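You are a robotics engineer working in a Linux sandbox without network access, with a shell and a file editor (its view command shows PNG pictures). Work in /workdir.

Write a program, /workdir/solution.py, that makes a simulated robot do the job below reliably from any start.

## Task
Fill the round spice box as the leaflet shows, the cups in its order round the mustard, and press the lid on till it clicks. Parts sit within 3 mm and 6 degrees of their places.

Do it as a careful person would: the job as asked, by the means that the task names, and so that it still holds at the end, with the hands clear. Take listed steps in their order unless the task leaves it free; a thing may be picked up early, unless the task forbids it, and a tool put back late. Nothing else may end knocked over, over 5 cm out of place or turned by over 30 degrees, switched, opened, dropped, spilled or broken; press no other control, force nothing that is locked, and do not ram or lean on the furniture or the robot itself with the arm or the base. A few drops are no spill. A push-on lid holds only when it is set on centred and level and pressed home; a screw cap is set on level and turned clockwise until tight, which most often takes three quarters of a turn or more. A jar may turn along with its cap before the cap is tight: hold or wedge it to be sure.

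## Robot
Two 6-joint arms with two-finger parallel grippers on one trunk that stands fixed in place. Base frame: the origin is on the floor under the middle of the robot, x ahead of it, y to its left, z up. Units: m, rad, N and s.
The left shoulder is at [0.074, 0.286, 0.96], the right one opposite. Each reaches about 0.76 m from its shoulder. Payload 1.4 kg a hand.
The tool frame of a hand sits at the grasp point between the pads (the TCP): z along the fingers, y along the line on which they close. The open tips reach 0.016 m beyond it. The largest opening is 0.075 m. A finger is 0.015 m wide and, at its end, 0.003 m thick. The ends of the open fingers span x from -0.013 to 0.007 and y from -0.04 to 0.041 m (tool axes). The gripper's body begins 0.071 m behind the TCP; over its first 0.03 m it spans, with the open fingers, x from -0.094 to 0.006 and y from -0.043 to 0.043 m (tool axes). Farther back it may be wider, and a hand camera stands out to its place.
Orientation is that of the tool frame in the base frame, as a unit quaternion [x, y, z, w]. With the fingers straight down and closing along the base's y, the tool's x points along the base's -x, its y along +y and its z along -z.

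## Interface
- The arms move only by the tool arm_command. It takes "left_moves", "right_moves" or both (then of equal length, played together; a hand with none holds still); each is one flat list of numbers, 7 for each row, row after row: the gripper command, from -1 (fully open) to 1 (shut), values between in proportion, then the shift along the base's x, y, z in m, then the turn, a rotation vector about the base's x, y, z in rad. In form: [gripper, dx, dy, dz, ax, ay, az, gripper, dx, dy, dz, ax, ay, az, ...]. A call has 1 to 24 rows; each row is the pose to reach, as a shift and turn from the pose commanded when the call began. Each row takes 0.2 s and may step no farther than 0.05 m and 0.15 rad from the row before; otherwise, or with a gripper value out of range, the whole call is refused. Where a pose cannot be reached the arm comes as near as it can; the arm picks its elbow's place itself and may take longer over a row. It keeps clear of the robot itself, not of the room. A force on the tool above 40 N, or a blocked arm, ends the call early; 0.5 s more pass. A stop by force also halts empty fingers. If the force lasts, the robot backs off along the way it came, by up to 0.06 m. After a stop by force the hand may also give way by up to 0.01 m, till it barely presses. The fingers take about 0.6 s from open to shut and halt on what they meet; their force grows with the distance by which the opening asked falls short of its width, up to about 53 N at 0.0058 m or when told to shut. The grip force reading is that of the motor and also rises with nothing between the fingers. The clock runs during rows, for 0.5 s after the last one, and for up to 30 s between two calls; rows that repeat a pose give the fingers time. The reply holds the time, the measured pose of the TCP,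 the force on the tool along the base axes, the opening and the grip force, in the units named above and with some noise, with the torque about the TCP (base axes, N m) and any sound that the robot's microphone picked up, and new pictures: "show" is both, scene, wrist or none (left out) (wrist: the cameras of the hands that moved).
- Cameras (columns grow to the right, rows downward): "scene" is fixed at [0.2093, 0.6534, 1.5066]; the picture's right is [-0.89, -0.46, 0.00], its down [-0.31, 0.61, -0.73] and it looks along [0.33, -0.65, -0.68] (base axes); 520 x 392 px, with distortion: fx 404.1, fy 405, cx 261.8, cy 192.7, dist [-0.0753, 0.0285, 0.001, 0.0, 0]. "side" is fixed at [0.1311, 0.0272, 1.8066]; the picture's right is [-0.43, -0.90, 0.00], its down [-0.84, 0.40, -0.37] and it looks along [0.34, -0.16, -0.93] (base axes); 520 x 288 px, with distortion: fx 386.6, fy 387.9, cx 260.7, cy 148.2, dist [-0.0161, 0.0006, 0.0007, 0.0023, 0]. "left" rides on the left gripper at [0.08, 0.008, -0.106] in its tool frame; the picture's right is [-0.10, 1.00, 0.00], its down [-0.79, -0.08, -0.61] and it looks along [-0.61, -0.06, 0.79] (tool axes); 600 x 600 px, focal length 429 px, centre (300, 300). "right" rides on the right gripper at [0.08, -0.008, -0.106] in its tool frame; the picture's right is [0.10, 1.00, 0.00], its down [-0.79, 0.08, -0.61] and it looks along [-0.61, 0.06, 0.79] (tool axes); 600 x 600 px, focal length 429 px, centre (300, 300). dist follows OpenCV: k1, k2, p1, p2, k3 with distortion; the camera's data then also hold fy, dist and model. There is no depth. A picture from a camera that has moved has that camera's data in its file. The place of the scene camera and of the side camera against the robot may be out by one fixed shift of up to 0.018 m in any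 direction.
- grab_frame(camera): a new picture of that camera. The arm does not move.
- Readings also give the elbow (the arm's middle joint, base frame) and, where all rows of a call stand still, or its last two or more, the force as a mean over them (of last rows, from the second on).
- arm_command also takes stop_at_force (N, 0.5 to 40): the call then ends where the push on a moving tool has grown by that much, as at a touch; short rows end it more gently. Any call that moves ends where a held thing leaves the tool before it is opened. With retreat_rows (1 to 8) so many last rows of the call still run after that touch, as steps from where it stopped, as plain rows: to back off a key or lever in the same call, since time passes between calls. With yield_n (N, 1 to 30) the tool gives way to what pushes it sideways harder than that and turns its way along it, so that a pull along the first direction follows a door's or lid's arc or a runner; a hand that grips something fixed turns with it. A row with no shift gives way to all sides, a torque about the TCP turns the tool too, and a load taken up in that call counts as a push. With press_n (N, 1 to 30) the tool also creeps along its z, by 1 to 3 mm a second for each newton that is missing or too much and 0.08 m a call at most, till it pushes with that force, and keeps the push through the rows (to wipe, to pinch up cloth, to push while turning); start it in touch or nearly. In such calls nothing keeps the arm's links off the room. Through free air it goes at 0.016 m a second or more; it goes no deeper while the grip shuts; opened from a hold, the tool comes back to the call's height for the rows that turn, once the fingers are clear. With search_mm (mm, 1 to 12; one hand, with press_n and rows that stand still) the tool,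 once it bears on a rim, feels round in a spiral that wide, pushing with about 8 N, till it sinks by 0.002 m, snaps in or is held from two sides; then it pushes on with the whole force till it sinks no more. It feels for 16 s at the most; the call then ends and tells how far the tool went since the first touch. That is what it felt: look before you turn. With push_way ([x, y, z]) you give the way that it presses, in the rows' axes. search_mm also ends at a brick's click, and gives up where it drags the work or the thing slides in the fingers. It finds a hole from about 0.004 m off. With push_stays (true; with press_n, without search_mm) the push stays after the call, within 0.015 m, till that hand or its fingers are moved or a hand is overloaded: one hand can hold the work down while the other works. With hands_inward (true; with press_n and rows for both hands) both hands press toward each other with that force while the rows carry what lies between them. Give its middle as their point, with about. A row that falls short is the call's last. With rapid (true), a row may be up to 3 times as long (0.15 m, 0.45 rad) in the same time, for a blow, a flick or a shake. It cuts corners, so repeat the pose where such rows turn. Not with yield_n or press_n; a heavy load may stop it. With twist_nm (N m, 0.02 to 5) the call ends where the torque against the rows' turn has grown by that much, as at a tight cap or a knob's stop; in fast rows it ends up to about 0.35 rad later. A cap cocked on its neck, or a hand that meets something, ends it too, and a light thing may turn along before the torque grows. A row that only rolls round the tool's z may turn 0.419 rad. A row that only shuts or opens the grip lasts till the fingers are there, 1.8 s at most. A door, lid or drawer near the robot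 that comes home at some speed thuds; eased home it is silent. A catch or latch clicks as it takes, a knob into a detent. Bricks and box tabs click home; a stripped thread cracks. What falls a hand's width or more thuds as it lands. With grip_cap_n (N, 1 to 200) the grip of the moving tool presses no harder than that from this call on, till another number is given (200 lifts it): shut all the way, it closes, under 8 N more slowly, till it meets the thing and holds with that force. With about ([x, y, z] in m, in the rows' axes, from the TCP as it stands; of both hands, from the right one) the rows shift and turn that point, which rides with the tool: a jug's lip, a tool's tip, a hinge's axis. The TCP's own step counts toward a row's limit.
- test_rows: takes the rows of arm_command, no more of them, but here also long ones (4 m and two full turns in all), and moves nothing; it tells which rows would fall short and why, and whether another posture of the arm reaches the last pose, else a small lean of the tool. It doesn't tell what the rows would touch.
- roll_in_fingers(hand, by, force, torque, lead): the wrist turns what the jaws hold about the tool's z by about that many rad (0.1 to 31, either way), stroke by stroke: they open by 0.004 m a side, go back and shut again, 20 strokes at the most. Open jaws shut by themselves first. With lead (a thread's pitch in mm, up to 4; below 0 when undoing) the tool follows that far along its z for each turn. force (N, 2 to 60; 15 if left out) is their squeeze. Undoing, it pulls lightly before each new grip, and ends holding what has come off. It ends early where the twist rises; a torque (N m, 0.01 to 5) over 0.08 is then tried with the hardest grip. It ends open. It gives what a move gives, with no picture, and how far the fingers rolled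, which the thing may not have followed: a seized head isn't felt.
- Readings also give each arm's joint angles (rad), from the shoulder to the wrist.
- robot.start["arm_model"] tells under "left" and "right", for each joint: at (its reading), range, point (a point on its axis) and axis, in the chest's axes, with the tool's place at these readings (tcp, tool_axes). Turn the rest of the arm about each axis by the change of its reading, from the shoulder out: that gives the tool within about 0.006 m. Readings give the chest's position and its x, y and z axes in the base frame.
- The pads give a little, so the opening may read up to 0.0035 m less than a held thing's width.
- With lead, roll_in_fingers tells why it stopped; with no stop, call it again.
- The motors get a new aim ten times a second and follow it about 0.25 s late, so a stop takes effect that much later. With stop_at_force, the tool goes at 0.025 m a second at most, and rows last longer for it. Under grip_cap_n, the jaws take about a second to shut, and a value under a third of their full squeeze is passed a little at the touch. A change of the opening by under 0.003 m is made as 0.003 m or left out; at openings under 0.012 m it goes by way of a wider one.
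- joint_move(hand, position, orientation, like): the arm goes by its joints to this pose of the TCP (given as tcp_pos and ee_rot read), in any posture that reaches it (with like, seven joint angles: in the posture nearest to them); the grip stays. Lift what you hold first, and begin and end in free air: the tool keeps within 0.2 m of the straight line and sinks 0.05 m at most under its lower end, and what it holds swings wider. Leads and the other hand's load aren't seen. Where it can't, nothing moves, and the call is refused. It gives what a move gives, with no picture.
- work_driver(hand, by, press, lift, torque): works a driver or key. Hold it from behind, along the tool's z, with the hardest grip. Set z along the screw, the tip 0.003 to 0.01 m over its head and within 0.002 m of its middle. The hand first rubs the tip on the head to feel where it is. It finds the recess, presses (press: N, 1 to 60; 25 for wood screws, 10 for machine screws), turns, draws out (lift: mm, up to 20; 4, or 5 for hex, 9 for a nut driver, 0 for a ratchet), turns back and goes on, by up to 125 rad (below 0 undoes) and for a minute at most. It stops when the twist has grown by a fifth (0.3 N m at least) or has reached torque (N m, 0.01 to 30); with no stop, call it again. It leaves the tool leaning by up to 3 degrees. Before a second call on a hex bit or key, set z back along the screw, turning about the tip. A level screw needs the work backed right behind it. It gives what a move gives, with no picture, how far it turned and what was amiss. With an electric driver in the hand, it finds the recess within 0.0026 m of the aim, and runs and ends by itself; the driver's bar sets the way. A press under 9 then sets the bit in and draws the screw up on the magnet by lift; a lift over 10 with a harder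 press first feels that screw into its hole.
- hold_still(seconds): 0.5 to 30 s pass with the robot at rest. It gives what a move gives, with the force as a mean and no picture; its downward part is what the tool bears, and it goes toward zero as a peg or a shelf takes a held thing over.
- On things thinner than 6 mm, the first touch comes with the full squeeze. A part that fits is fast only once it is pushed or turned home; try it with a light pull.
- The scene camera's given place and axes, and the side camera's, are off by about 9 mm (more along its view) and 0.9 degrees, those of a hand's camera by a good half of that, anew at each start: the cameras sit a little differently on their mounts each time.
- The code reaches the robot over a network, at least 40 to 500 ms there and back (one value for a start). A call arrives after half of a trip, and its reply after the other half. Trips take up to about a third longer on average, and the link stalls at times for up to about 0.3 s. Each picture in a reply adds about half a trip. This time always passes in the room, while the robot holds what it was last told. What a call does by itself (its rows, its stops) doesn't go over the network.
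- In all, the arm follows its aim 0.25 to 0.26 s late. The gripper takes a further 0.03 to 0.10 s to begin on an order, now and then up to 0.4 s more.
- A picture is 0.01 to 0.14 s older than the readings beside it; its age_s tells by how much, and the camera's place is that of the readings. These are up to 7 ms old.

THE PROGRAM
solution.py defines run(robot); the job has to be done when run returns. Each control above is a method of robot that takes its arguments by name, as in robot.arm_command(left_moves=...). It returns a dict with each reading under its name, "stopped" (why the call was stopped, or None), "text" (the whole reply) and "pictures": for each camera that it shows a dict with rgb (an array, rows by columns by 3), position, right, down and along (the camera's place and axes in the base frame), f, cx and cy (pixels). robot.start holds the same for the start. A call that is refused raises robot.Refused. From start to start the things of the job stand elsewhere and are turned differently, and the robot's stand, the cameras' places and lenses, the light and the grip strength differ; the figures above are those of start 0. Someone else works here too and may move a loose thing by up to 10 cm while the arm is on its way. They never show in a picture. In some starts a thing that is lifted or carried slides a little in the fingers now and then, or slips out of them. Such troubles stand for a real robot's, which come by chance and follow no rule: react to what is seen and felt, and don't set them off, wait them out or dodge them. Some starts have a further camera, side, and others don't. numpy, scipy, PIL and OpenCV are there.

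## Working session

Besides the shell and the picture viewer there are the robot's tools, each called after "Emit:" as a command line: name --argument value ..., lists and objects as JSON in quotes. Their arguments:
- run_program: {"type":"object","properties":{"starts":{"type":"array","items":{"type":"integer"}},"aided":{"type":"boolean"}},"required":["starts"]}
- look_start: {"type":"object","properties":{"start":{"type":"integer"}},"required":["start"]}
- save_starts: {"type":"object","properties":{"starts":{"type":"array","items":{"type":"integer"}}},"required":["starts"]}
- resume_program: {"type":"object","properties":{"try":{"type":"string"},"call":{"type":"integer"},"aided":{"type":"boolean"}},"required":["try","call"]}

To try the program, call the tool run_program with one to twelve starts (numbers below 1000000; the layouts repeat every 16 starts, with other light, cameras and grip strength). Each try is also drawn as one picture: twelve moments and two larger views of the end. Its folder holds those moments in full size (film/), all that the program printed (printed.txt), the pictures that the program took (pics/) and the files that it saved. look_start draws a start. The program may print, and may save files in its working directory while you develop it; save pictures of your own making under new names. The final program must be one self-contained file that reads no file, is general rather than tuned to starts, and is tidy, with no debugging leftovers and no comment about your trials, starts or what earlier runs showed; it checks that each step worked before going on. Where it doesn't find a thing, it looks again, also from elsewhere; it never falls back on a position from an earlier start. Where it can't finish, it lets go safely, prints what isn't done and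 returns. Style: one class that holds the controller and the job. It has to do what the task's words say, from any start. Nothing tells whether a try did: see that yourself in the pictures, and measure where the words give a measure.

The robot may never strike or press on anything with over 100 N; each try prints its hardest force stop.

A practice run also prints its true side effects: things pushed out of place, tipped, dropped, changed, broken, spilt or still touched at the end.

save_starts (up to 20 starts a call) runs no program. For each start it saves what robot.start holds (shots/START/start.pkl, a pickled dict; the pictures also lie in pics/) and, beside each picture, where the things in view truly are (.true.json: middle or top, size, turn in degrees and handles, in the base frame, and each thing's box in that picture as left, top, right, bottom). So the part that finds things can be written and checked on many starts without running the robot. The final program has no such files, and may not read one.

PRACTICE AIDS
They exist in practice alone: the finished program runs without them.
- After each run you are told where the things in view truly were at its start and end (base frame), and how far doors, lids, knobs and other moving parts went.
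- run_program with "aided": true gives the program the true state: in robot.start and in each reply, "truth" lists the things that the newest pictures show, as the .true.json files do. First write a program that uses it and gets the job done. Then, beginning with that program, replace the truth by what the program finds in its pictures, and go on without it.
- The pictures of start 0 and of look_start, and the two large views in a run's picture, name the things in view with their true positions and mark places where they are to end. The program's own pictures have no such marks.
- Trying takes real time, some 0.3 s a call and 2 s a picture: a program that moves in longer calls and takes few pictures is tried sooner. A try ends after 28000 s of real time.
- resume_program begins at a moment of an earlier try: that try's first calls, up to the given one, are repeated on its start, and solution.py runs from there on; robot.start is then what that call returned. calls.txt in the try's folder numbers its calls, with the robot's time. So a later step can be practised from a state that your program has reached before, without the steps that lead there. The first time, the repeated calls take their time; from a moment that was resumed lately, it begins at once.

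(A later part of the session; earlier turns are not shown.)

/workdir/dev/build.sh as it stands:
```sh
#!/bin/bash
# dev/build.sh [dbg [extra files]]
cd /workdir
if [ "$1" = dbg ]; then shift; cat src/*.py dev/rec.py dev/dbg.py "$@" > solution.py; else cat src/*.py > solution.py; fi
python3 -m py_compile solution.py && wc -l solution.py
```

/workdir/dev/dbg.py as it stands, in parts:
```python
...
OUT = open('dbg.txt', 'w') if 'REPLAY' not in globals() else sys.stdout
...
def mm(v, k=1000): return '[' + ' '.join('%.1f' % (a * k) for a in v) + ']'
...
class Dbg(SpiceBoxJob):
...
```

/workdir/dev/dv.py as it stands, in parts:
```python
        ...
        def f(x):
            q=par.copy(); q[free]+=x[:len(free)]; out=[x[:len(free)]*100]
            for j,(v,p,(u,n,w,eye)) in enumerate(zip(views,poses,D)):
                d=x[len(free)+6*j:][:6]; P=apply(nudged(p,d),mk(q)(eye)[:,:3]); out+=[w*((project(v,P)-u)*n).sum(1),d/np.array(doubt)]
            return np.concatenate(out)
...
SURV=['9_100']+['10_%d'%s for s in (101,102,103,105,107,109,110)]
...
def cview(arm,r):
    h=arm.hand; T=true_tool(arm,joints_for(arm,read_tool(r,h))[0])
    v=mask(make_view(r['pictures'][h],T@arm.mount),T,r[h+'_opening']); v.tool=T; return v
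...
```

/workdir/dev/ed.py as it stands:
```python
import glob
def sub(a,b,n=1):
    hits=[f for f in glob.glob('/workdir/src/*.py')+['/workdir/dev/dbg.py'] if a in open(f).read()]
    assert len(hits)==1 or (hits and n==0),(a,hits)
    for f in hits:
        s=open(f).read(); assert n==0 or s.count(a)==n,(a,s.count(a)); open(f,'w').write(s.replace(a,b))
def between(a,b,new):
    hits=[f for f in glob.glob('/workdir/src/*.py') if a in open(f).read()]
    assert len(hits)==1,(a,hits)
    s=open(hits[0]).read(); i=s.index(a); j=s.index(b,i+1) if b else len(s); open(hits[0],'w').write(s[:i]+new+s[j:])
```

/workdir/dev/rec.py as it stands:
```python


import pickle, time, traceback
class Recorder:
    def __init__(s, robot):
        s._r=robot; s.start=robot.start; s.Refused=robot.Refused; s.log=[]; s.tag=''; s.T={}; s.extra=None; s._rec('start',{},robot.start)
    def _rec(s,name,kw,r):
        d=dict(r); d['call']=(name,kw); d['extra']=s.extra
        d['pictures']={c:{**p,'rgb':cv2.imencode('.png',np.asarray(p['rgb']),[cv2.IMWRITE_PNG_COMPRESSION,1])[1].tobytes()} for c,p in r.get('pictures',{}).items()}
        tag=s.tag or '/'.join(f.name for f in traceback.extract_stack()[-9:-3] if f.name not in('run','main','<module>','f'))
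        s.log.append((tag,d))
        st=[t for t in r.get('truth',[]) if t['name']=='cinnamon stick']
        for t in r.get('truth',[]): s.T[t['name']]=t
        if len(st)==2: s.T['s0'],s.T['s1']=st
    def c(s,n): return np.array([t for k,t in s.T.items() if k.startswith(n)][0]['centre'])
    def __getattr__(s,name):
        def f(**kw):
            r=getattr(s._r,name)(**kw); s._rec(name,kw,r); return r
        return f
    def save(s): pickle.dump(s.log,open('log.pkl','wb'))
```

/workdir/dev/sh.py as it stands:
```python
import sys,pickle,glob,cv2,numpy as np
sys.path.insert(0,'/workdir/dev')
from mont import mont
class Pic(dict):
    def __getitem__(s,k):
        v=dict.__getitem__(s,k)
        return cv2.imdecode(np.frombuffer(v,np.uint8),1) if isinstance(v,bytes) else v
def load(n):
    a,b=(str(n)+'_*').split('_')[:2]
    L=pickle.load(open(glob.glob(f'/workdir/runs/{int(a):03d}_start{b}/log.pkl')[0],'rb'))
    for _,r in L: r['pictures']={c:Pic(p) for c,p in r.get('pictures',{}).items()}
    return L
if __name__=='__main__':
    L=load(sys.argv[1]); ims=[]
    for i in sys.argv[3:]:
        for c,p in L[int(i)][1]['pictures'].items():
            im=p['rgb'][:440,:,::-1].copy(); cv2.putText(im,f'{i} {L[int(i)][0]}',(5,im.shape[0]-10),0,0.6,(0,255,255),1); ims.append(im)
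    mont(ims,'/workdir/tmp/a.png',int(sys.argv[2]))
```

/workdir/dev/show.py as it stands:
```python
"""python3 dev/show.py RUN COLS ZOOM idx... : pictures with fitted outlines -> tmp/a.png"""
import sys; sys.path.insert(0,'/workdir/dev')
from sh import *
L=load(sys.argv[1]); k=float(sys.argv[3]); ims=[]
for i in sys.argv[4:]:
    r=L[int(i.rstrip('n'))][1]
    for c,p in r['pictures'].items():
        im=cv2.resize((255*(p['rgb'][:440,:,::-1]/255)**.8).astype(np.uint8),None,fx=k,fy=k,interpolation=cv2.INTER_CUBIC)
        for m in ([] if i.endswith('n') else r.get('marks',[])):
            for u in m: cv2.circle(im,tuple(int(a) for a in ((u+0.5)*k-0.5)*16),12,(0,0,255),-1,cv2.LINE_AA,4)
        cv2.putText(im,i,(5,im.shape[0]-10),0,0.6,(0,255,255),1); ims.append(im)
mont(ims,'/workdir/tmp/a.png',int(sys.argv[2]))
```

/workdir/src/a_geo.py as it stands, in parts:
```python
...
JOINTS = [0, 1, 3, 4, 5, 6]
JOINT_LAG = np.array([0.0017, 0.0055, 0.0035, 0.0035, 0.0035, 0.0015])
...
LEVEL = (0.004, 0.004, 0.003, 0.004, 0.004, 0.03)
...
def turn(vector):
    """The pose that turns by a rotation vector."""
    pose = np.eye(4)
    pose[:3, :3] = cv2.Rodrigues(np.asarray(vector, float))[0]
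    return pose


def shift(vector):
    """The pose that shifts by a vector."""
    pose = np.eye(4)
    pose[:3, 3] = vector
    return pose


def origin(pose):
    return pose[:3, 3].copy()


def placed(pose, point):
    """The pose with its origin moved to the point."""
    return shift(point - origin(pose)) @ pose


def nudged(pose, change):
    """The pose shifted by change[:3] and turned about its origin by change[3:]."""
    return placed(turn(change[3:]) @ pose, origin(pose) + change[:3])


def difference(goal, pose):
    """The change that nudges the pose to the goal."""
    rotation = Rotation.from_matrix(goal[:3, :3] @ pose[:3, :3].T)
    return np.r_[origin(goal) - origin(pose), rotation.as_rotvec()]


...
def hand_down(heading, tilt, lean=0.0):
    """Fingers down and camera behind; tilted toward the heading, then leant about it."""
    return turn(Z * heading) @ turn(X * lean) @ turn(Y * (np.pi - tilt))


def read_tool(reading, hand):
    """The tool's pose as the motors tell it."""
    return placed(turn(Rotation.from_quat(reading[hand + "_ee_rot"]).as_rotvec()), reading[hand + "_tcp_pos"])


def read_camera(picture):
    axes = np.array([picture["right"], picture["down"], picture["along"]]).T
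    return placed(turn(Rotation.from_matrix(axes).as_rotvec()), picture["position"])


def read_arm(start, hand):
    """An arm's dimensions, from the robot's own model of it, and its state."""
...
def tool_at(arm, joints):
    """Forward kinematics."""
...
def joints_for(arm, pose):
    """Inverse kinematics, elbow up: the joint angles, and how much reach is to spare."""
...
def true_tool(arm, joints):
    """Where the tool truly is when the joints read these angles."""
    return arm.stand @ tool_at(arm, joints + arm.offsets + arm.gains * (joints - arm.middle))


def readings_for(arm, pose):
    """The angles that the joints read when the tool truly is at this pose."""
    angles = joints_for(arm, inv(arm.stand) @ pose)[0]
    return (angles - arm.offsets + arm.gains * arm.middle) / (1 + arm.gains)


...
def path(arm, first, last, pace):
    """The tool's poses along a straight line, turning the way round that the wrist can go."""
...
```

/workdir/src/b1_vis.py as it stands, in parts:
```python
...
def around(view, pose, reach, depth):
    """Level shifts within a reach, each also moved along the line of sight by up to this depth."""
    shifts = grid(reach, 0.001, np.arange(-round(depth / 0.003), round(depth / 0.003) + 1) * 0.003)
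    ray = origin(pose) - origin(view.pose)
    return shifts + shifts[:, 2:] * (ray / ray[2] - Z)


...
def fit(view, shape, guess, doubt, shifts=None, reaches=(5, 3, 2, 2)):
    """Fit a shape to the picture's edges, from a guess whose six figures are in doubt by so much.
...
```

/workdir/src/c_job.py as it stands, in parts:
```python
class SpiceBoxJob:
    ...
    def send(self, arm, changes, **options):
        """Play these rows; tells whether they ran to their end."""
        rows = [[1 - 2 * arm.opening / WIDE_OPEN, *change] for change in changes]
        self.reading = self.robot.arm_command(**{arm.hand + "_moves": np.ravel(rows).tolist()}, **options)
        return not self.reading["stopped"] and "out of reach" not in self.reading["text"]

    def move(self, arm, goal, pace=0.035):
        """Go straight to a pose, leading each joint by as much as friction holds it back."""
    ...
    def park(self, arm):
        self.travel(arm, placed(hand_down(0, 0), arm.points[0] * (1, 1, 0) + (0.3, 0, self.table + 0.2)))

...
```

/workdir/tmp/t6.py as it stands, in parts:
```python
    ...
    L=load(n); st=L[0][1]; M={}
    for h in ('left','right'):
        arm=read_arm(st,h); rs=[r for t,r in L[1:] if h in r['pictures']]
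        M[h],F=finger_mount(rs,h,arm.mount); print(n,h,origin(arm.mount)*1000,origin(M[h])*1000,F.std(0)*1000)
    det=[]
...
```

View /workdir/tmp/a.png

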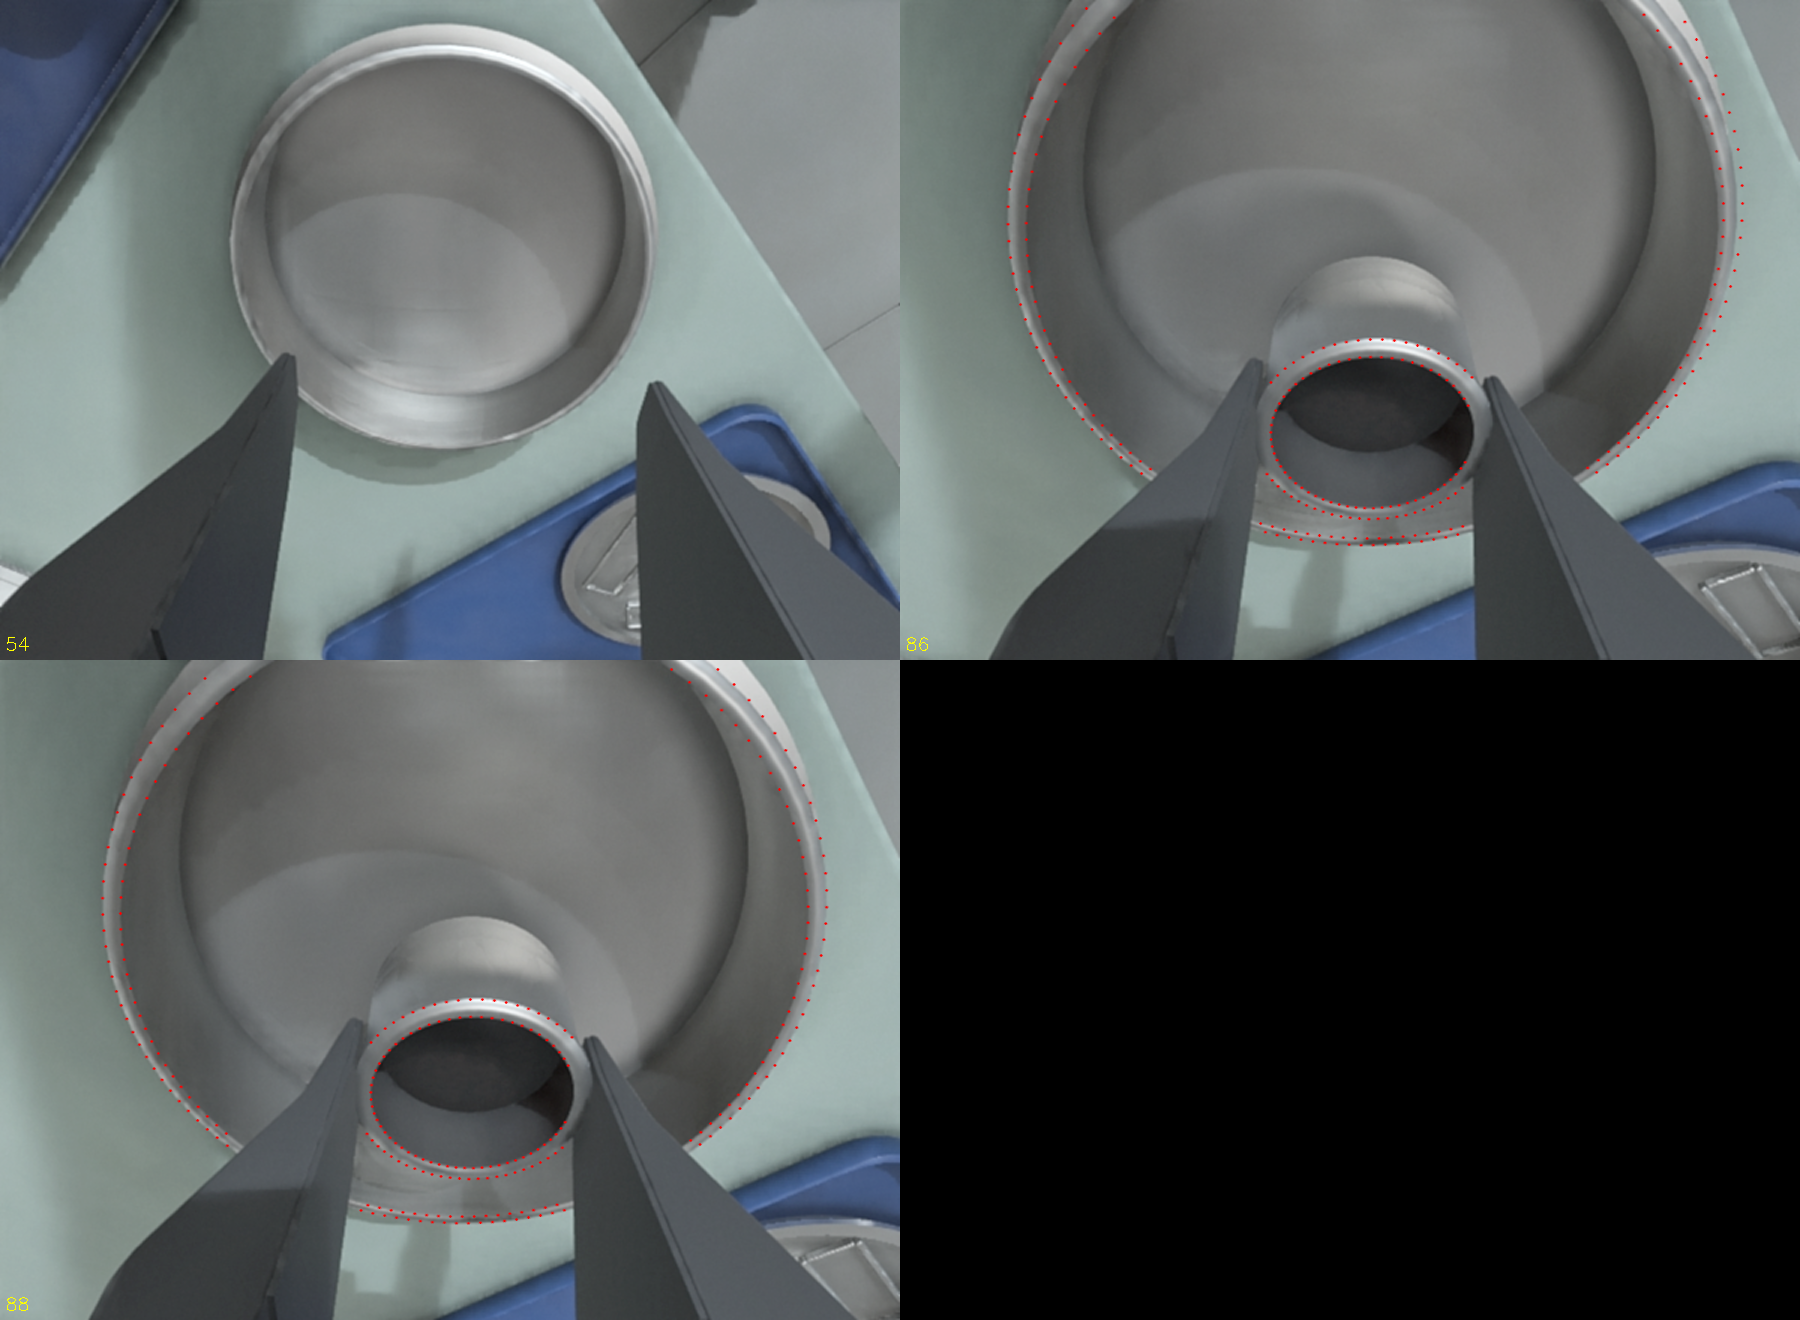

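```bash
cd /workdir && awk '$1>=114 && $1<=196' runs/014_start2/dbg.txt | grep "  at " | sed 's/yaw 0.0 //; s/\[-\?0.0 -\?0.0 -\?0.0\]/./g' | cut -c1-200
```

```text
117   at [1.0 0.4 42.6][0.2 0.2 -0.2]  urad  0.82/1.00 [-2.1 -0.9 -3.4].  Fz -0
119   at [-0.7 -0.2 38.7][-0.0 -0.2 0.2]  urad  0.82/1.00 [1.6 0.8 2.8][-0.0 -0.1 -0.0]  Fz -0
121   at [1.6 0.2 24.0][0.1 -0.6 0.1]  urad  0.81/1.00 [-0.6 -0.6 -1.0][-0.0 -0.1 -0.0]  Fz 0
123   at [-1.0 -0.3 15.4][-0.1 0.6 0.0]  urad  0.80/1.00 [0.0 0.4 0.2].  Fz 0
125   at [-0.4 -0.1 14.3][-0.0 0.2 0.1]  urad  0.77/1.00 [0.4 0.2 1.1][-0.0 -0.1 -0.1]  Fz -1
127   at [-0.7 -0.2 18.3][-0.1 0.6 0.2]  urad  0.79/1.00 [-0.3 0.4 -0.9].  Fz -1
129   at [1.1 0.6 2.6][0.2 -0.2 -0.1]  urad  0.79/1.00 [-0.7 0.0 -0.2].  Fz 0
131   at [-2.5 -1.2 -3.7][-0.2 0.4 0.1]  urad  0.81/1.00 [-0.2 0.5 -0.3].  Fz -0
133   at [0.5 -0.4 0.2][-0.1 0.0 -0.0]  urad  0.80/1.00 [0.2 0.5 -0.1].  Fz -0
138   at [-4.4 -0.1 57.1][-0.3 -0.2 0.3]  urad  0.62/0.70 [-5.1 -0.5 4.0][0.0 -0.1 -0.0] box 0.79/0.63 [-0.2 -1.5 -2.3][0.1 -0.4 -0.2] est-true [-4.8 0.7 5.2] tilt 1 Fz 1
140   at [-2.8 -0.4 45.6][-0.7 0.6 -0.1]  urad  0.63/0.69 [-0.2 -0.0 0.2][0.0 -0.1 -0.0] box 0.78/0.60 [0.8 -1.2 0.6][0.1 -0.2 -0.1] est-true [-4.1 0.5 5.6] tilt 1 Fz -0
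142   at [1.3 0.6 44.7][0.0 0.2 -0.2]  urad  0.62/0.70 [0.1 0.0 -0.1][0.0 -0.1 -0.0] box 0.79/0.62 [-0.0 0.1 0.3][0.1 -0.1 -0.1] est-true [-3.9 0.6 5.6] tilt 1 Fz -1
144   at [1.2 -0.1 46.3][0.0 -0.0 0.4]  urad  0.62/0.70 [0.3 0.0 -0.2][0.0 -0.1 -0.0] box 0.79/0.62 [-0.9 1.9 0.4]. est-true [-4.0 -0.1 5.2] tilt 1 Fz -0
146   at [1.0 -0.3 41.3][0.1 -0.4 0.1]  urad  0.64/0.70 [-0.1 -0.1 0.2][-0.0 -0.1 -0.0] box 0.78/0.61 [-0.7 -0.3 -0.9][-0.0 0.1 0.0] est-true [-4.2 0.7 5.2] tilt 0 Fz 0
148   at [0.9 -0.2 41.4][0.2 -0.4 -0.3]  urad  0.64/0.70 .. box 0.79/0.61 [-0.1 0.3 -0.1]. est-true [-4.4 -0.2 5.4] tilt 0 Fz 0
150   at [0.7 0.1 41.3][0.0 -0.4 -0.0]  urad  0.61/0.70 [0.1 0.0 -0.1]. box 0.79/0.60 [-0.1 0.2 -0.1][0.1 -0.1 -0.0] est-true [-4.6 0.1 5.2] tilt 0 Fz 3
152   at [-1.5 0.0 42.3][-0.0 -0.4 -0.1]  urad  0.60/0.67 [-1.9 -0.3 1.6][0.0 -0.1 -0.1] box 0.77/0.60 [0.2 -0.9 -0.5]. est-true [-6.8 -0.0 6.2] tilt 1 Fz 6
167   at [0.0 -0.9 38.3][-0.3 0.4 0.2]  musta 0.80/1.00 [-1.1 0.6 1.1][0.1 -0.0 0.0]  Fz 1
169   at [0.3 -0.6 14.4][-0.6 0.3 0.0]  musta 0.84/1.00 [-0.1 -0.2 -0.3][0.1 -0.0 0.1]  Fz -0
171   at [-1.7 -1.8 11.8][-0.7 0.6 -0.0]  musta 0.83/1.00 [-0.1 0.1 0.6][0.1 0.0 0.1]  Fz 0
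173   at [0.2 -0.3 18.2][-0.3 0.0 -0.2]  musta 0.84/1.00 [0.5 -0.5 -0.1][0.1 0.0 0.1]  Fz -1
175   at [1.2 0.7 5.5][0.1 -0.6 -0.2]  musta 0.81/1.00 [0.3 0.5 -0.6][0.1 0.0 0.1]  Fz 2
177   at [-1.4 -0.2 -0.7][-0.1 0.1 0.2]  musta 0.84/1.00 [-0.4 -0.6 0.0][0.2 0.0 0.1]  Fz 1
182   at [0.6 1.1 51.2][0.4 -0.0 0.5]  musta 0.83/0.77 [0.9 -0.0 2.9][0.1 -0.0 -0.1] box 0.88/0.53 [-1.2 1.7 -0.4][0.2 -0.1 -0.2] est-true [-0.4 -1.7 0.2] yaw -0.0 tilt 1 Fz -0
184   at [0.0 1.8 48.3][0.1 0.1 0.1]  musta 0.84/0.77 [0.1 0.1 -0.1][0.1 -0.0 -0.0] box 0.84/0.59 [0.3 -1.0 -0.5][0.0 -0.1 -0.1] est-true [0.0 -1.1 0.3] tilt 0 Fz -0
186   at [-1.4 0.3 46.4][-0.1 0.1 0.3]  musta 0.84/0.77 [0.0 0.0 -0.1][0.1 -0.0 -0.0] box 0.88/0.58 [1.2 -0.3 0.9][0.1 -0.2 -0.1] est-true [-0.4 -1.5 0.4] tilt 0 Fz -1
188   at [-0.3 2.7 51.2][0.3 -0.4 -0.4]  musta 0.87/0.77 .. box 0.55/0.52 [0.5 -2.1 -0.1][-0.0 0.2 0.2] est-true [-0.3 -0.2 -1.8] tilt 0 Fz -1
190   at [-0.8 -1.7 48.4][-0.2 0.4 0.3]  musta 0.82/0.77 .. box 0.84/0.58 [-0.0 1.3 0.2][0.1 -0.2 -0.2] est-true [-0.8 -1.6 0.4] tilt 1 Fz -0
192   at [2.4 0.5 48.6][-0.4 0.1 0.0]  musta 0.82/0.77 .. box 0.50/0.60 [-2.5 -1.1 -0.4][0.3 0.0 0.0] est-true [0.4 0.7 -0.4] tilt 0 Fz -0
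194   at [-2.1 -0.3 49.2][0.3 -0.0 -0.3]  musta 0.83/0.77 .. box 0.84/0.58 [1.1 -0.1 -2.0][-0.3 0.1 0.1] est-true [-0.1 -1.2 0.2] tilt 1 Fz -1
196   at [0.0 1.0 46.2][0.3 -0.6 0.1]  musta 0.80/0.77 .. box 0.59/0.58 [-0.6 1.6 3.3][-0.2 0.2 0.3] est-true [-0.0 0.1 -0.8] yaw -0.0 tilt 0 Fz 0
```

```bash
cd /workdir && cat > tmp/m.py <<'E'
import sys,time; sys.path.insert(0,'/workdir/dev')
from dv import *
np.set_printoptions(precision=1)
L=load(14); h='right'; arm=read_arm(L[0][1],h)
D=[difference(inv(read_tool(L[i-1][1],h))@read_camera(r['pictures'][h]),arm.mount) for i,(t,r) in enumerate(L) if i and h in r['pictures']]
m1=nudged(arm.mount,np.mean(D,0)); print('cam-tool sd',np.std(D,0)*1000, list(L[59][1].keys()))
prev=L[0][1]; R=[]
for i,(t,r) in enumerate(L):
    if r['call'][0]!='arm_command': continue
    if h+'_moves' in r['call'][1] and i+1<len(L):
        row=np.array(r['call'][1][h+'_moves'][-6:]); T0=read_tool(prev,h); q0=joints_for(arm,T0)[0]
        dq=joints_for(arm,nudged(T0,row))[0]-q0; M=lambda r:np.array(r[h+'_joint angles'])[JOINTS]
        nx=L[i+1][1]['pictures'].get(h)
        creep=difference(read_camera(nx)@inv(m1),read_tool(r,h))[:3]*1000 if nx else ''
        if 'steer' in t and 76<i<135: print(i,len(r['call'][1][h+'_moves'])//7,'cmd',dq*1000,'act',(M(r)-M(prev))*1000,'creep',creep)
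    prev=r
E
python3 tmp/m.py
```

```text
cam-tool sd [0.5 0.8 0.4 1.8 2.  2.1] ['stopped', 'text', 'taken', 'truth', 'pictures', 'call', 'extra', 'marks']
77 2 cmd [ -3.5  16.1 -10.  -10.1  -3.3  -3.2] act [ -1.  10. -16.  -4.  -1.  -4.] creep [-1.   0.5 -1. ]
79 2 cmd [ -2.8 -18.2  23.2 -18.1  -3.2   5.8] act [ -2.  -3.  16. -14.  -2.   5.] creep [ 0.6 -0.8 -0.6]
81 2 cmd [  4.4   1.5  35.6 -40.   -1.2   4.8] act [ -4.  -4.  43. -45.  -5.   6.] creep [-0.5  0.8 -0. ]
83 2 cmd [  6.9 -13.6  20.6 -11.2  15.7   5.6] act [ 7. -9. 13. -7.  8.  3.] creep [ 0.5 -0.8 -0.5]
85 2 cmd [ -1.4  13.6 -10.4  -2.7 -13.2  -4.4] act [  2.   6. -11.  -4.  -1.  -2.] creep [0.2 0.1 0.1]
87 2 cmd [  5.1 -18.1  23.9  -8.6  13.   11.1] act [  4.  -9.  26. -10.   5.  11.] creep [ 0.1 -0.  -0.1]
89 3 cmd [ -6.8  -5.2 -36.7  39.8 -14.4  -9.9] act [ -6.  -9. -33.  38. -11.  -7.] creep [ 0.2  0.1 -0. ]
91 2 cmd [-5.9 15.2 -5.2  5.  -4.6 -8.6] act [ -1.   2.  -2.   2.  -3. -11.] creep [-0.3 -0.2 -1.1]
93 3 cmd [ -1.   13.8  25.  -35.7   6.6   6.6] act [ -2.  17.  28. -37.   3.   6.] creep [ 0.6 -0.9 -0.1]
95 2 cmd [  3.3 -14.1  -3.3   3.6   2.1  -0.1] act [-4. -3. -5.  6.  2.  1.] creep [-0.4  0.9  0.7]
97 2 cmd [  0.7  20.1  25.6 -36.4  -9.   -6.9] act [  6.   7.  26. -34.  -3.  -7.] creep [ 1.3 -1.  -1.6]
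99 3 cmd [ -0.1  19.2  35.  -54.6  -0.    6.6] act [  0.  23.  37. -59.  -4.   7.] creep [ 1.2 -1.2 -0.5]
101 2 cmd [ -2.   -8.6  -0.7 -13.3   9.9   2.3] act [ 0.  1. -9. -5.  5.  2.] creep [ 1.8 -0.9  0.7]
103 2 cmd [-0.5 -7.9 14.1  2.5  0.1  1.7] act [ 0. -5. 16. -4.  4.  2.] creep [ 2.1 -0.9  1. ]
105 2 cmd [  0.4  22.3  14.  -30.5  -7.7  -4.3] act [ -4.   7.  16. -33.  -7.  -4.] creep [ 0.2  0.1 -0.2]
107 2 cmd [ 0.3  5.9 -9.4  9.7  3.5 -3.1] act [ 2.  7. -7. 11.  2. -1.] creep [ 1.  -0.3  0.4]
116 3 cmd [ -4.   -1.2  49.9 -44.9  -2.7  -5.3] act [ -6.  -2.  51. -44.  -6.  -3.] creep [1.1 0.7 2.2]
118 2 cmd [  2.2 -26.   46.3 -31.    6.3  -3.5] act [  2. -19.  42. -30.   4.  -5.] creep [-0.5 -0.4 -0.2]
120 3 cmd [ -2.4  28.6  37.5 -55.9  -4.6   4.1] act [ -2.   7.  49. -62.  -2.   0.] creep [-0.2 -0.3  0. ]
122 2 cmd [ 1.8 10.2 -1.4  1.4  4.2  1.8] act [ 2. 19. -4.  3.  2.  5.] creep [-0.4 -0.1 -0.2]
124 2 cmd [  2.3 -15.6  16.8 -14.6   3.2   1.5] act [ 0. -1.  2. -9.  0.  0.] creep [-0.9  0.3 -0.9]
126 2 cmd [  0.3  -7.9 -10.3  13.9   1.2   2.5] act [  2.   1. -17.  21.   0.   0.] creep [-0.3  0.  -0.1]
128 3 cmd [  2.3  14.3  66.7 -80.6   2.4   3.3] act [  0.  -5.  75. -85.   0.   5.] creep [-0.4 -0.4 -0.2]
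130 2 cmd [ 0.3  2.7 11.2 -5.9  2.3 -3.7] act [  2.   0.  24. -14.   7.  -2.] creep [-0.2 -0.1 -0.1]
132 2 cmd [  2.1   0.6 -15.4   6.6  -3.9   5.3] act [  0.   4. -19.   9.  -2.   2.] creep [-0.2  0.4 -0. ]
```

```bash
cd /workdir && cat > dev/e8.py <<'E'
def run(robot):
    R=Recorder(robot); j=Dbg(R); arm=j.right; np.set_printoptions(precision=1,suppress=True,linewidth=200)
    j.park(j.left)
    T=placed(hand_down(0.7,0.2),np.array([0.41,0.0,0.85]))
    j.move(T and arm,T) if 0 else j.move(arm,T)
    for k,d in enumerate(((0,0,0),(0,0.01,0),(0.002,0,0.001))):
        j.move(arm,shift(d)@T,0.01); P=[j.reading]
        for i in range(12):
            if k==1: j.send(arm,np.zeros((1,6)))
            else: j.reading=R.hold_still(seconds=0.5)
            P.append(j.reading)
        print('t',np.array([p['time'] for p in P]),file=OUT)
        print((np.array([p['right_tcp_pos'] for p in P])-origin(T)-d).T*1000,file=OUT)
        print((np.array([p['right_joint angles'] for p in P])[:,JOINTS]-readings_for(arm,shift(d)@T)).T.round(3)*1000,file=OUT)
    OUT.flush()
E
dev/build.sh dbg dev/e8.py
```

```text
1143 solution.py
```

Emit:
resume_program --try "014_start2" --call 1

```text
start 2: the program crashed; ended at 2 s after 0 calls; force stops 0; side effects: none; picture: runs/015_start2/film.png
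truly, at the start (base frame, m): round spice box middle [0.55, 0.004, 0.764], turned -74.0 degrees; mustard cup middle [0.495, -0.28, 0.762], turned -90.0 degrees; turmeric cup middle [0.41, -0.18, 0.762], turned -90.0 degrees; chilli powder cup middle [0.495, -0.18, 0.762], turned -90.0 degrees; urad dal cup middle [0.58, -0.18, 0.762], turned -90.0 degrees; cumin cup middle [0.41, -0.38, 0.762], turned -90.0 degrees; fennel cup middle [0.495, -0.38, 0.762], turned -90.0 degrees; chana dal cup middle [0.41, -0.28, 0.762], turned -90.0 degrees; inner plate middle [0.436, 0.258, 0.755], turned -93.0 degrees; cinnamon stick middle [0.565, -0.255, 0.751], turned -90.0 degrees; cinnamon stick middle [0.565, -0.345, 0.751], turned -90.0 degrees; little spice spoon middle [0.625, -0.355, 0.754], turned -90.0 degrees; spice box lid middle [0.595, 0.383, 0.773], turned -93.0 degrees; blue tray middle [0.519, 0.322, 0.747], turned -93.0 degrees; dishcloth middle [0.556, -0.597, 0.759], its own corners [[0.514, -0.574, 0.741], [0.511, -0.653, 0.747], [0.653, -0.644, 0.742], [0.7, -0.522, 0.741]], 27% lying open; navy tray middle [0.52, -0.28, 0.747], turned -90.0 degrees
truly, at the end (base frame, m): round spice box middle [0.55, 0.004, 0.764], turned -74.0 degrees; mustard cup middle [0.495, -0.28, 0.762], turned -90.0 degrees; turmeric cup middle [0.41, -0.18, 0.762], turned -90.0 degrees; chilli powder cup middle [0.495, -0.18, 0.762], turned -90.0 degrees; urad dal cup middle [0.58, -0.18, 0.762], turned -90.0 degrees; cumin cup middle [0.41, -0.38, 0.762], turned -90.0 degrees; fennel cup middle [0.495, -0.38, 0.762], turned -90.0 degrees; chana dal cup middle [0.41, -0.28, 0.762], turned -90.0 degrees; inner plate middle [0.436, 0.258, 0.755], turned -93.0 degrees;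 cinnamon stick middle [0.565, -0.255, 0.751], turned -90.0 degrees; cinnamon stick middle [0.565, -0.345, 0.751], turned -90.0 degrees; little spice spoon middle [0.625, -0.355, 0.754], turned -90.0 degrees; spice box lid middle [0.595, 0.383, 0.773], turned -93.0 degrees; blue tray middle [0.519, 0.322, 0.747], turned -93.0 degrees; dishcloth middle [0.556, -0.597, 0.759], its own corners [[0.514, -0.574, 0.741], [0.511, -0.653, 0.747], [0.653, -0.644, 0.742], [0.7, -0.522, 0.741]], 27% lying open; navy tray middle [0.52, -0.28, 0.747], turned -90.0 degrees
Traceback (most recent call last):
  File "solution.py", line 1130, in run
    R=Recorder(robot); j=Dbg(R); arm=j.right; np.set_printoptions(precision=1,suppress=True,linewidth=200)
                         ~~~^^^
  File "solution.py", line 668, in __init__
    self.left, self.right = read_arm(robot.start, "left"), read_arm(robot.start, "right")
                            ~~~~~~~~^^^^^^^^^^^^^^^^^^^^^
  File "solution.py", line 146, in read_arm
    hand=hand, mount=inv(read_tool(start, hand)) @ read_camera(start["pictures"][hand]),
                                                               ~~~~~~~~~~~~~~~~~^^^^^^
KeyError: 'left'
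```

```bash
cd /workdir && cat runs/015*/dbg.txt
```

```text
(no output)
```

```bash
cd /workdir && python3 - <<'E'
s=open('dev/rec.py').read()
s=s.replace("        s._r=robot; s.start","        for h in ('left','right'):\n            if h not in robot.start['pictures']: robot.start['pictures'][h]=robot.grab_frame(camera=h)['pictures'][h]\n        s._r=robot; s.start")
open('dev/rec.py','w').write(s)
E
dev/build.sh dbg dev/e8.py
```

```text
1145 solution.py
```

Emit:
resume_program --try "014_start2" --call 1

```text
start 2: the program ran to its end; ended at 55 s after 43 calls; force stops 0; side effects: none; picture: runs/016_start2/film.png
truly, at the start (base frame, m): round spice box middle [0.55, 0.004, 0.764], turned -74.0 degrees; mustard cup middle [0.495, -0.28, 0.762], turned -90.0 degrees; turmeric cup middle [0.41, -0.18, 0.762], turned -90.0 degrees; chilli powder cup middle [0.495, -0.18, 0.762], turned -90.0 degrees; urad dal cup middle [0.58, -0.18, 0.762], turned -90.0 degrees; cumin cup middle [0.41, -0.38, 0.762], turned -90.0 degrees; fennel cup middle [0.495, -0.38, 0.762], turned -90.0 degrees; chana dal cup middle [0.41, -0.28, 0.762], turned -90.0 degrees; inner plate middle [0.436, 0.258, 0.755], turned -93.0 degrees; cinnamon stick middle [0.565, -0.255, 0.751], turned -90.0 degrees; cinnamon stick middle [0.565, -0.345, 0.751], turned -90.0 degrees; little spice spoon middle [0.625, -0.355, 0.754], turned -90.0 degrees; spice box lid middle [0.595, 0.383, 0.773], turned -93.0 degrees; blue tray middle [0.519, 0.322, 0.747], turned -93.0 degrees; dishcloth middle [0.556, -0.597, 0.759], its own corners [[0.514, -0.574, 0.741], [0.511, -0.653, 0.747], [0.653, -0.644, 0.742], [0.7, -0.522, 0.741]], 27% lying open; navy tray middle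 [0.52, -0.28, 0.747], turned -90.0 degrees
truly, at the end (base frame, m): round spice box middle [0.55, 0.004, 0.764], turned -74.0 degrees; mustard cup middle [0.495, -0.28, 0.762], turned -90.0 degrees; turmeric cup middle [0.41, -0.18, 0.762], turned -90.0 degrees; chilli powder cup middle [0.495, -0.18, 0.762], turned -90.0 degrees; urad dal cup middle [0.58, -0.18, 0.762], turned -90.0 degrees; cumin cup middle [0.41, -0.38, 0.762], turned -90.0 degrees; fennel cup middle [0.495, -0.38, 0.762], turned -90.0 degrees; chana dal cup middle [0.41, -0.28, 0.762], turned -90.0 degrees; inner plate middle [0.436, 0.258, 0.755], turned -93.0 degrees; cinnamon stick middle [0.565, -0.255, 0.751], turned -90.0 degrees; cinnamon stick middle [0.565, -0.345, 0.751], turned -90.0 degrees; little spice spoon middle [0.625, -0.355, 0.754], turned -90.0 degrees; spice box lid middle [0.595, 0.383, 0.773], turned -93.0 degrees; blue tray middle [0.519, 0.322, 0.747], turned -93.0 degrees; navy tray middle [0.52, -0.28, 0.747], turned -90.0 degrees; spice box leaflet middle [0.847, 0.049, 0.873], turned -82.0 degrees
```

```bash
cd /workdir && cat runs/016*/dbg.txt
```

```text
t [ 9.6 10.9 12.1 13.4 14.7 15.9 17.2 18.5 19.8 21.  22.3 23.6 24.8]
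[[ 1.1  1.1  1.1  1.1  1.1  1.1  1.   1.   1.   1.   1.   1.   1. ]
 [ 0.7  0.7  0.7  0.8  0.8  0.9  0.9  0.9  0.9  1.   1.   1.   1.1]
 [-0.2 -0.2 -0.2 -0.2 -0.2 -0.2 -0.2 -0.2 -0.2 -0.2 -0.2 -0.2 -0.2]]
[[ 0.  0.  0.  0.  0.  0.  0.  0.  0.  0.  0.  0.  0.]
 [-0. -0. -0. -0. -0. -0.  2.  2.  2.  2.  2.  2.  2.]
 [ 0.  0.  0. -1. -1. -1. -1. -1. -1. -1. -1. -1. -1.]
 [-5. -5. -5. -5. -5. -5. -5. -5. -3. -3. -3. -3. -3.]
 [ 1.  1.  1.  1.  1.  1.  1.  1.  1.  1.  1.  1.  1.]
 [-1. -1. -1. -1. -1. -1. -1. -1. -1. -1. -1. -1. -1.]]
t [26.  27.  28.  29.  29.9 30.9 31.9 32.9 33.9 34.8 35.8 36.8 37.8]
[[-0.3 -0.3 -0.3 -0.3 -0.3 -0.3 -0.3 -0.3 -0.3 -0.3 -0.3 -0.3 -0.3]
 [-0.4 -0.4 -0.4 -0.4 -0.4 -0.4 -0.3 -0.3 -0.3 -0.3 -0.3 -0.3 -0.2]
 [-0.5 -0.5 -0.5 -0.5 -0.5 -0.5 -0.5 -0.5 -0.5 -0.5 -0.5 -0.5 -0.5]]
[[-0. -0. -0. -0. -0. -0. -0. -0. -0. -0. -0. -0. -0.]
 [ 2.  2.  2.  2.  2.  2.  2.  2.  2.  2.  2.  2.  2.]
 [-0. -0. -0. -0. -0. -0. -0. -0. -0. -0. -0. -0. -0.]
 [ 1.  1.  1.  1.  1.  1.  1.  1.  1.  1.  1.  1.  1.]
 [-3. -3. -3. -3. -3. -3. -3. -3. -2. -2. -2. -2. -2.]
 [-5. -5. -5. -5. -5. -5. -5. -5. -5. -5. -5. -5. -5.]]
t [39.2 40.4 41.7 43.  44.2 45.5 46.8 48.  49.3 50.6 51.9 53.1 54.4]
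[[-0.9 -0.9 -0.9 -0.9 -0.9 -0.9 -0.9 -0.9 -0.8 -0.8 -0.8 -0.8 -0.8]
 [ 0.2  0.2  0.2  0.1  0.1  0.1  0.1  0.   0.   0.   0.  -0.1 -0.1]
 [-2.  -2.  -2.  -2.  -1.9 -1.9 -1.9 -1.9 -1.8 -1.8 -1.8 -1.8 -1.7]]
[[ 3.  3.  3.  3.  3.  3.  3.  3.  3.  3.  3.  3.  1.]
 [10. 10. 10. 10. 10. 10. 10. 10. 10. 10. 10.  8.  8.]
 [-9. -9. -9. -9. -9. -9. -9. -9. -9. -9. -9. -9. -9.]
 [ 9.  9.  9.  9.  9.  9.  9.  9.  9.  9.  9.  9.  9.]
 [ 2.  2.  2.  2.  2.  2.  2.  2.  2.  2.  2.  2.  2.]
 [ 1.  1.  1.  1.  1.  1.  1.  1.  1.  1.  1.  1.  1.]]
```

```bash
cd /workdir && cat > tmp/m.py <<'E'
import sys,time; sys.path.insert(0,'/workdir/dev')
from dv import *
L=load(14); h='right'; a0=read_arm(L[0][1],h)
st=[pickle.loads(r['state']) for t,r in L if 'state' in r][0]; arm=st['right']; box=st['poses']['box']
D=[difference(inv(read_tool(L[i-1][1],h))@read_camera(r['pictures'][h]),a0.mount) for i,(t,r) in enumerate(L) if i and h in r['pictures']]
m1=nudged(a0.mount,np.mean(D,0)); S=[]
for i,(t,r) in enumerate(L):
    if h in r['pictures'] and 'place' in t:
        p=L[i-1][1]; v=cview(arm,{**p,**r}); v.clear[150:,230:380]=0
        fs=[fit(v,box_shape,shift(dz*Z)@box,LEVEL,around(v,box,.006,0)) for dz in (-.003,-.0015,0,.0015,.003)]; f=max(fs,key=lambda f:f.support)
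        q=[joints_for(arm,read_tool(p,h))[0],joints_for(arm,read_camera(r['pictures'][h])@inv(m1))[0],np.array(p['right_joint angles'])[JOINTS]]
        if f.support>.75: S.append((i,np.array(q),inv(v.pose)@f.pose))
pickle.dump(S,open('tmp/S.pkl','wb'))
for w in ((1,0,0),(0,1,0),(0,0,1),(1,1,0),(1,0,1),(1,1,1)):
    w=np.array(w)/sum(w); E=[]
    for (i,q,c),(j,q2,c2) in zip(S[:-1],S[1:]):
        if j==i+2: E.append(origin(true_tool(arm,w@q2)@arm.mount@c2)-origin(true_tool(arm,w@q)@arm.mount@c))
    E=np.array(E)@turn(Z*.7)[:3,:3]; print(w,len(E),np.std(E,0)*1000/2**.5,np.median(abs(E),0)*1480/2**.5)
Q=np.array([s[1] for s in S]); print([np.std(Q[:,a]-Q[:,b],0)*1000 for a,b in((0,1),(0,2),(1,2))])
E
python3 tmp/m.py
```

```text
[1. 0. 0.] 101 [0.47 0.83 0.65] [0.34 0.71 0.56]
[0. 1. 0.] 101 [0.26 0.73 0.35] [0.22 0.65 0.37]
[0. 0. 1.] 101 [0.53 0.89 0.69] [0.37 0.7  0.62]
[0.5 0.5 0. ] 101 [0.28 0.59 0.39] [0.26 0.53 0.39]
[0.5 0.  0.5] 101 [0.48 0.85 0.65] [0.34 0.69 0.59]
[0.33 0.33 0.33] 101 [0.33 0.65 0.46] [0.26 0.61 0.43]
[array([2.67, 2.26, 3.94, 3.1 , 2.42, 1.64]), array([0.68, 1.32, 2.26, 1.82, 0.98, 1.08]), array([2.71, 2.22, 3.85, 2.78, 2.36, 1.4 ])]
```

```bash
cd /workdir && cat > tmp/m2.py <<'E'
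import sys,time; sys.path.insert(0,'/workdir/dev')
from dv import *
L=load(14); h='right'
st=[pickle.loads(r['state']) for t,r in L if 'state' in r][0]; arm=st['right']; S=pickle.load(open('tmp/S.pkl','rb'))
C=read_tool(L[0][1],h); Q=[joints_for(arm,C)[0]]; at={}
for i,(t,r) in enumerate(L):
    if h+'_moves' in r['call'][1]:
        rows=np.reshape(r['call'][1][h+'_moves'],(-1,7))[:,1:]; Q+=[joints_for(arm,nudged(C,a))[0] for a in rows]; C=nudged(C,rows[-1])
    at[i]=len(Q)-1
Q=np.array(Q); dQ=np.diff(Q,axis=0)
print('cmd-read',[((Q[at[i]]-q[0])*1000).round() for i,q,c in S[::20]])
def model(p,kind):
    b=p[:6]*1e-3; lag=np.zeros(6); out=[lag]
    for d in dQ:
        if kind==0: lag=np.clip(lag+d,-b,b)
        elif kind==1: lag=np.clip(lag+p[6]*d,-b,b)
        else: t=np.sign(d)*b; lag=t+(lag-t)*np.exp(-abs(d)*p[6]/(abs(b)+1e-5))
        out.append(lag)
    return Q-np.array(out)
def res(p,kind):
    q=model(p,kind); E=[]
    for (i,_,c),(j,_,c2) in zip(S[:-1],S[1:]):
        if j==i+2: E.append(origin(true_tool(arm,q[at[j]])@arm.mount@c2)-origin(true_tool(arm,q[at[i]])@arm.mount@c))
    return (np.array(E)@turn(Z*.7)[:3,:3]*1000)
print('none',res(np.zeros(7),0).std(0),'now',res(np.r_[JOINT_LAG*1000,1],0).std(0))
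for kind in (0,1,2):
    p0=np.r_[JOINT_LAG*1000,.8]; s=least_squares(lambda p:np.r_[res(p,kind).ravel()/.3,(p-p0)/3],p0,loss='soft_l1',diff_step=.02); print(kind,s.x,res(s.x,kind).std(0))
# joint-space check against averaged readings, all runs
for key in ['14']+SURV:
    L=load(key); a=read_arm(L[0][1],h); C=read_tool(L[0][1],h); q0=joints_for(a,C)[0]; lag=np.zeros(6); R=[];G=[];QQ=[]
    for t,r in L:
        if h+'_moves' in r['call'][1]:
            rows=np.reshape(r['call'][1][h+'_moves'],(-1,7))[:,1:]
            for w in rows: q=joints_for(a,nudged(C,w))[0]; lag=np.clip(lag+q-q0,-1.4*JOINT_LAG,1.4*JOINT_LAG); q0=q
            C=nudged(C,rows[-1]); R.append(q0-joints_for(a,read_tool(r,h))[0]); G.append(lag/1.4/JOINT_LAG); QQ.append(q0)
    R,G,QQ=map(np.array,(R,G,QQ)); print(key,np.array([np.polyfit(G[:,k],R[:,k],1)[0] for k in range(6)])*1000,'mean',R.mean(0)*1000)
E
python3 tmp/m2.py
```

```text
cmd-read [array([ -2.,   4., -17.,  11.,  -2.,  -0.]), array([ -1., -13.,   4.,   0.,   4.,   1.]), array([ -8.,   6., -20.,  15.,  -5.,  -7.]), array([ 2., -6., -7.,  4.,  4.,  1.]), array([ -6.,  33.,  21., -39., -14.,  -5.]), array([ 1.,  7., -3.,  2.,  2.,  5.]), array([ -5.,   5.,   1., -10.,   3.,  -1.])]
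none [1.54 1.39 5.03] now [1.36 1.06 4.28]
0 [3.75 4.82 0.58 0.82 2.5  3.22 0.8 ] [1.16 0.61 4.17]
1 [3.24 5.07 0.48 0.77 2.19 3.56 0.84] [1.16 0.61 4.16]
2 [4.79 5.72 0.46 0.68 2.79 3.93 0.83] [1.16 0.64 4.16]
14 [2.04 6.79 3.27 4.02 3.18 1.76] mean [-0.62  2.42 -6.06  3.19  0.01 -0.22]
9_100 [1.82 7.34 3.11 3.81 3.53 3.02] mean [ 0.62 -1.82  1.46 -1.43  0.91  1.58]
10_101 [0.48 6.45 2.67 4.97 4.2  1.71] mean [ 1.28  2.21 -0.44  1.41 -0.14  1.02]
10_102 [ 1.13  6.76  7.92 10.66  4.37  3.38] mean [-0.    2.75 -6.2   4.87 -2.19 -0.82]
10_103 [0.78 9.49 6.91 2.82 3.07 3.13] mean [ 1.3   6.59 -9.04  4.79  0.33 -0.52]
10_105 [ 0.84  3.75 -1.86 -0.74  3.31  1.69] mean [ 0.38 -0.69  5.42 -3.37 -2.24  0.59]
10_107 [ 0.82  6.43 -4.78  1.31  1.94  3.06] mean [-0.19  2.39 -4.24 -0.27 -1.3   2.01]
10_109 [1.58 8.47 5.76 4.05 3.98 3.25] mean [ 0.21  3.8  -4.56  4.23 -0.94  2.6 ]
10_110 [1.14 7.39 4.47 4.35 3.69 2.6 ] mean [ 1.14  2.46 -3.11  2.73 -1.1   0.71]
```

```bash
cd /workdir && python3 - <<'E'
s=open('tmp/m2.py').read()
s=s[:s.index('# joint-space')]
s=s.replace("print('cmd-read',[((Q[at[i]]-q[0])*1000).round() for i,q,c in S[::20]])","print([(i,round(1000*(tool_at(arm,Q[at[i]])-tool_at(arm,q[:2].mean(0)))[2,3])) for i,q,c in S]); S=[s for s in S if (tool_at(arm,Q[at[s[0]]])-tool_at(arm,s[1][:2].mean(0)))[2,3]>-.0055]; print(len(S))")
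open('tmp/m2.py','w').write(s)
E
python3 tmp/m2.py
```

```text
[(76, 3), (78, -1), (80, 3), (82, 3), (84, 3), (86, -1), (88, 4), (90, 3), (92, -2), (94, 0), (96, 4), (98, -1), (100, 2), (102, 3), (104, 5), (106, -2), (108, -1), (138, -3), (140, 0), (142, 3), (144, 4), (146, -2), (148, -3), (150, -6), (152, -18), (154, -2), (182, 2), (184, 0), (186, 5), (188, 2), (190, 1), (192, 1), (194, 3), (196, 0), (198, 2), (200, 4), (202, 0), (204, 4), (206, 2), (208, 5), (210, 2), (212, 1), (214, 1), (216, 0), (220, 3), (222, 1), (224, 3), (226, 0), (228, 4), (230, 0), (234, 4), (238, 0), (267, 0), (269, 4), (271, 4), (273, 1), (275, 4), (277, 1), (279, 5), (281, 0), (283, 3), (285, 2), (287, 2), (289, 0), (291, 5), (293, 1), (295, 3), (297, 4), (299, 3), (301, 0), (303, -1), (307, -2), (347, -3), (370, -2), (372, -1), (374, 3), (376, -3), (378, -5), (380, -6), (382, -8), (384, -18), (386, -2), (409, -1), (411, 4), (413, 7), (415, 6), (421, 0), (423, 5), (425, 5), (427, 3), (429, -2), (431, 1), (433, 0), (443, 2), (445, -1), (447, 1), (455, 0), (459, 0), (461, 4), (463, 5), (465, -2), (467, 0), (512, 4), (518, 1), (520, 1), (522, 0), (534, 5), (536, -1), (538, 0), (544, 0), (546, 0), (548, -1), (550, 0), (581, -1), (583, 0), (585, 6), (587, 5), (599, 4), (601, 4), (627, -3), (629, -2), (635, -14), (637, -24), (639, -5)]
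117
none [1.35 1.4  3.38] now [1.14 1.06 2.09]
0 [3.54 4.81 0.56 0.83 2.55 8.11 0.8 ] [0.87 0.59 1.72]
1 [3.13 5.08 0.42 0.71 2.13 3.33 0.84] [0.86 0.61 1.68]
2 [4.42 5.61 0.43 0.69 2.71 4.31 0.86] [0.88 0.64 1.69]
```

```bash
cd /workdir
python3 dev/show.py 14 2 2 133 138 && python3 -c "
import cv2,numpy as np
a=cv2.imread('/workdir/tmp/a.png'); cv2.imwrite('/workdir/tmp/a.png',np.hstack([a[250:800,300:900],a[250:800,1500:2100]]))"
```

```text
(no output)
```

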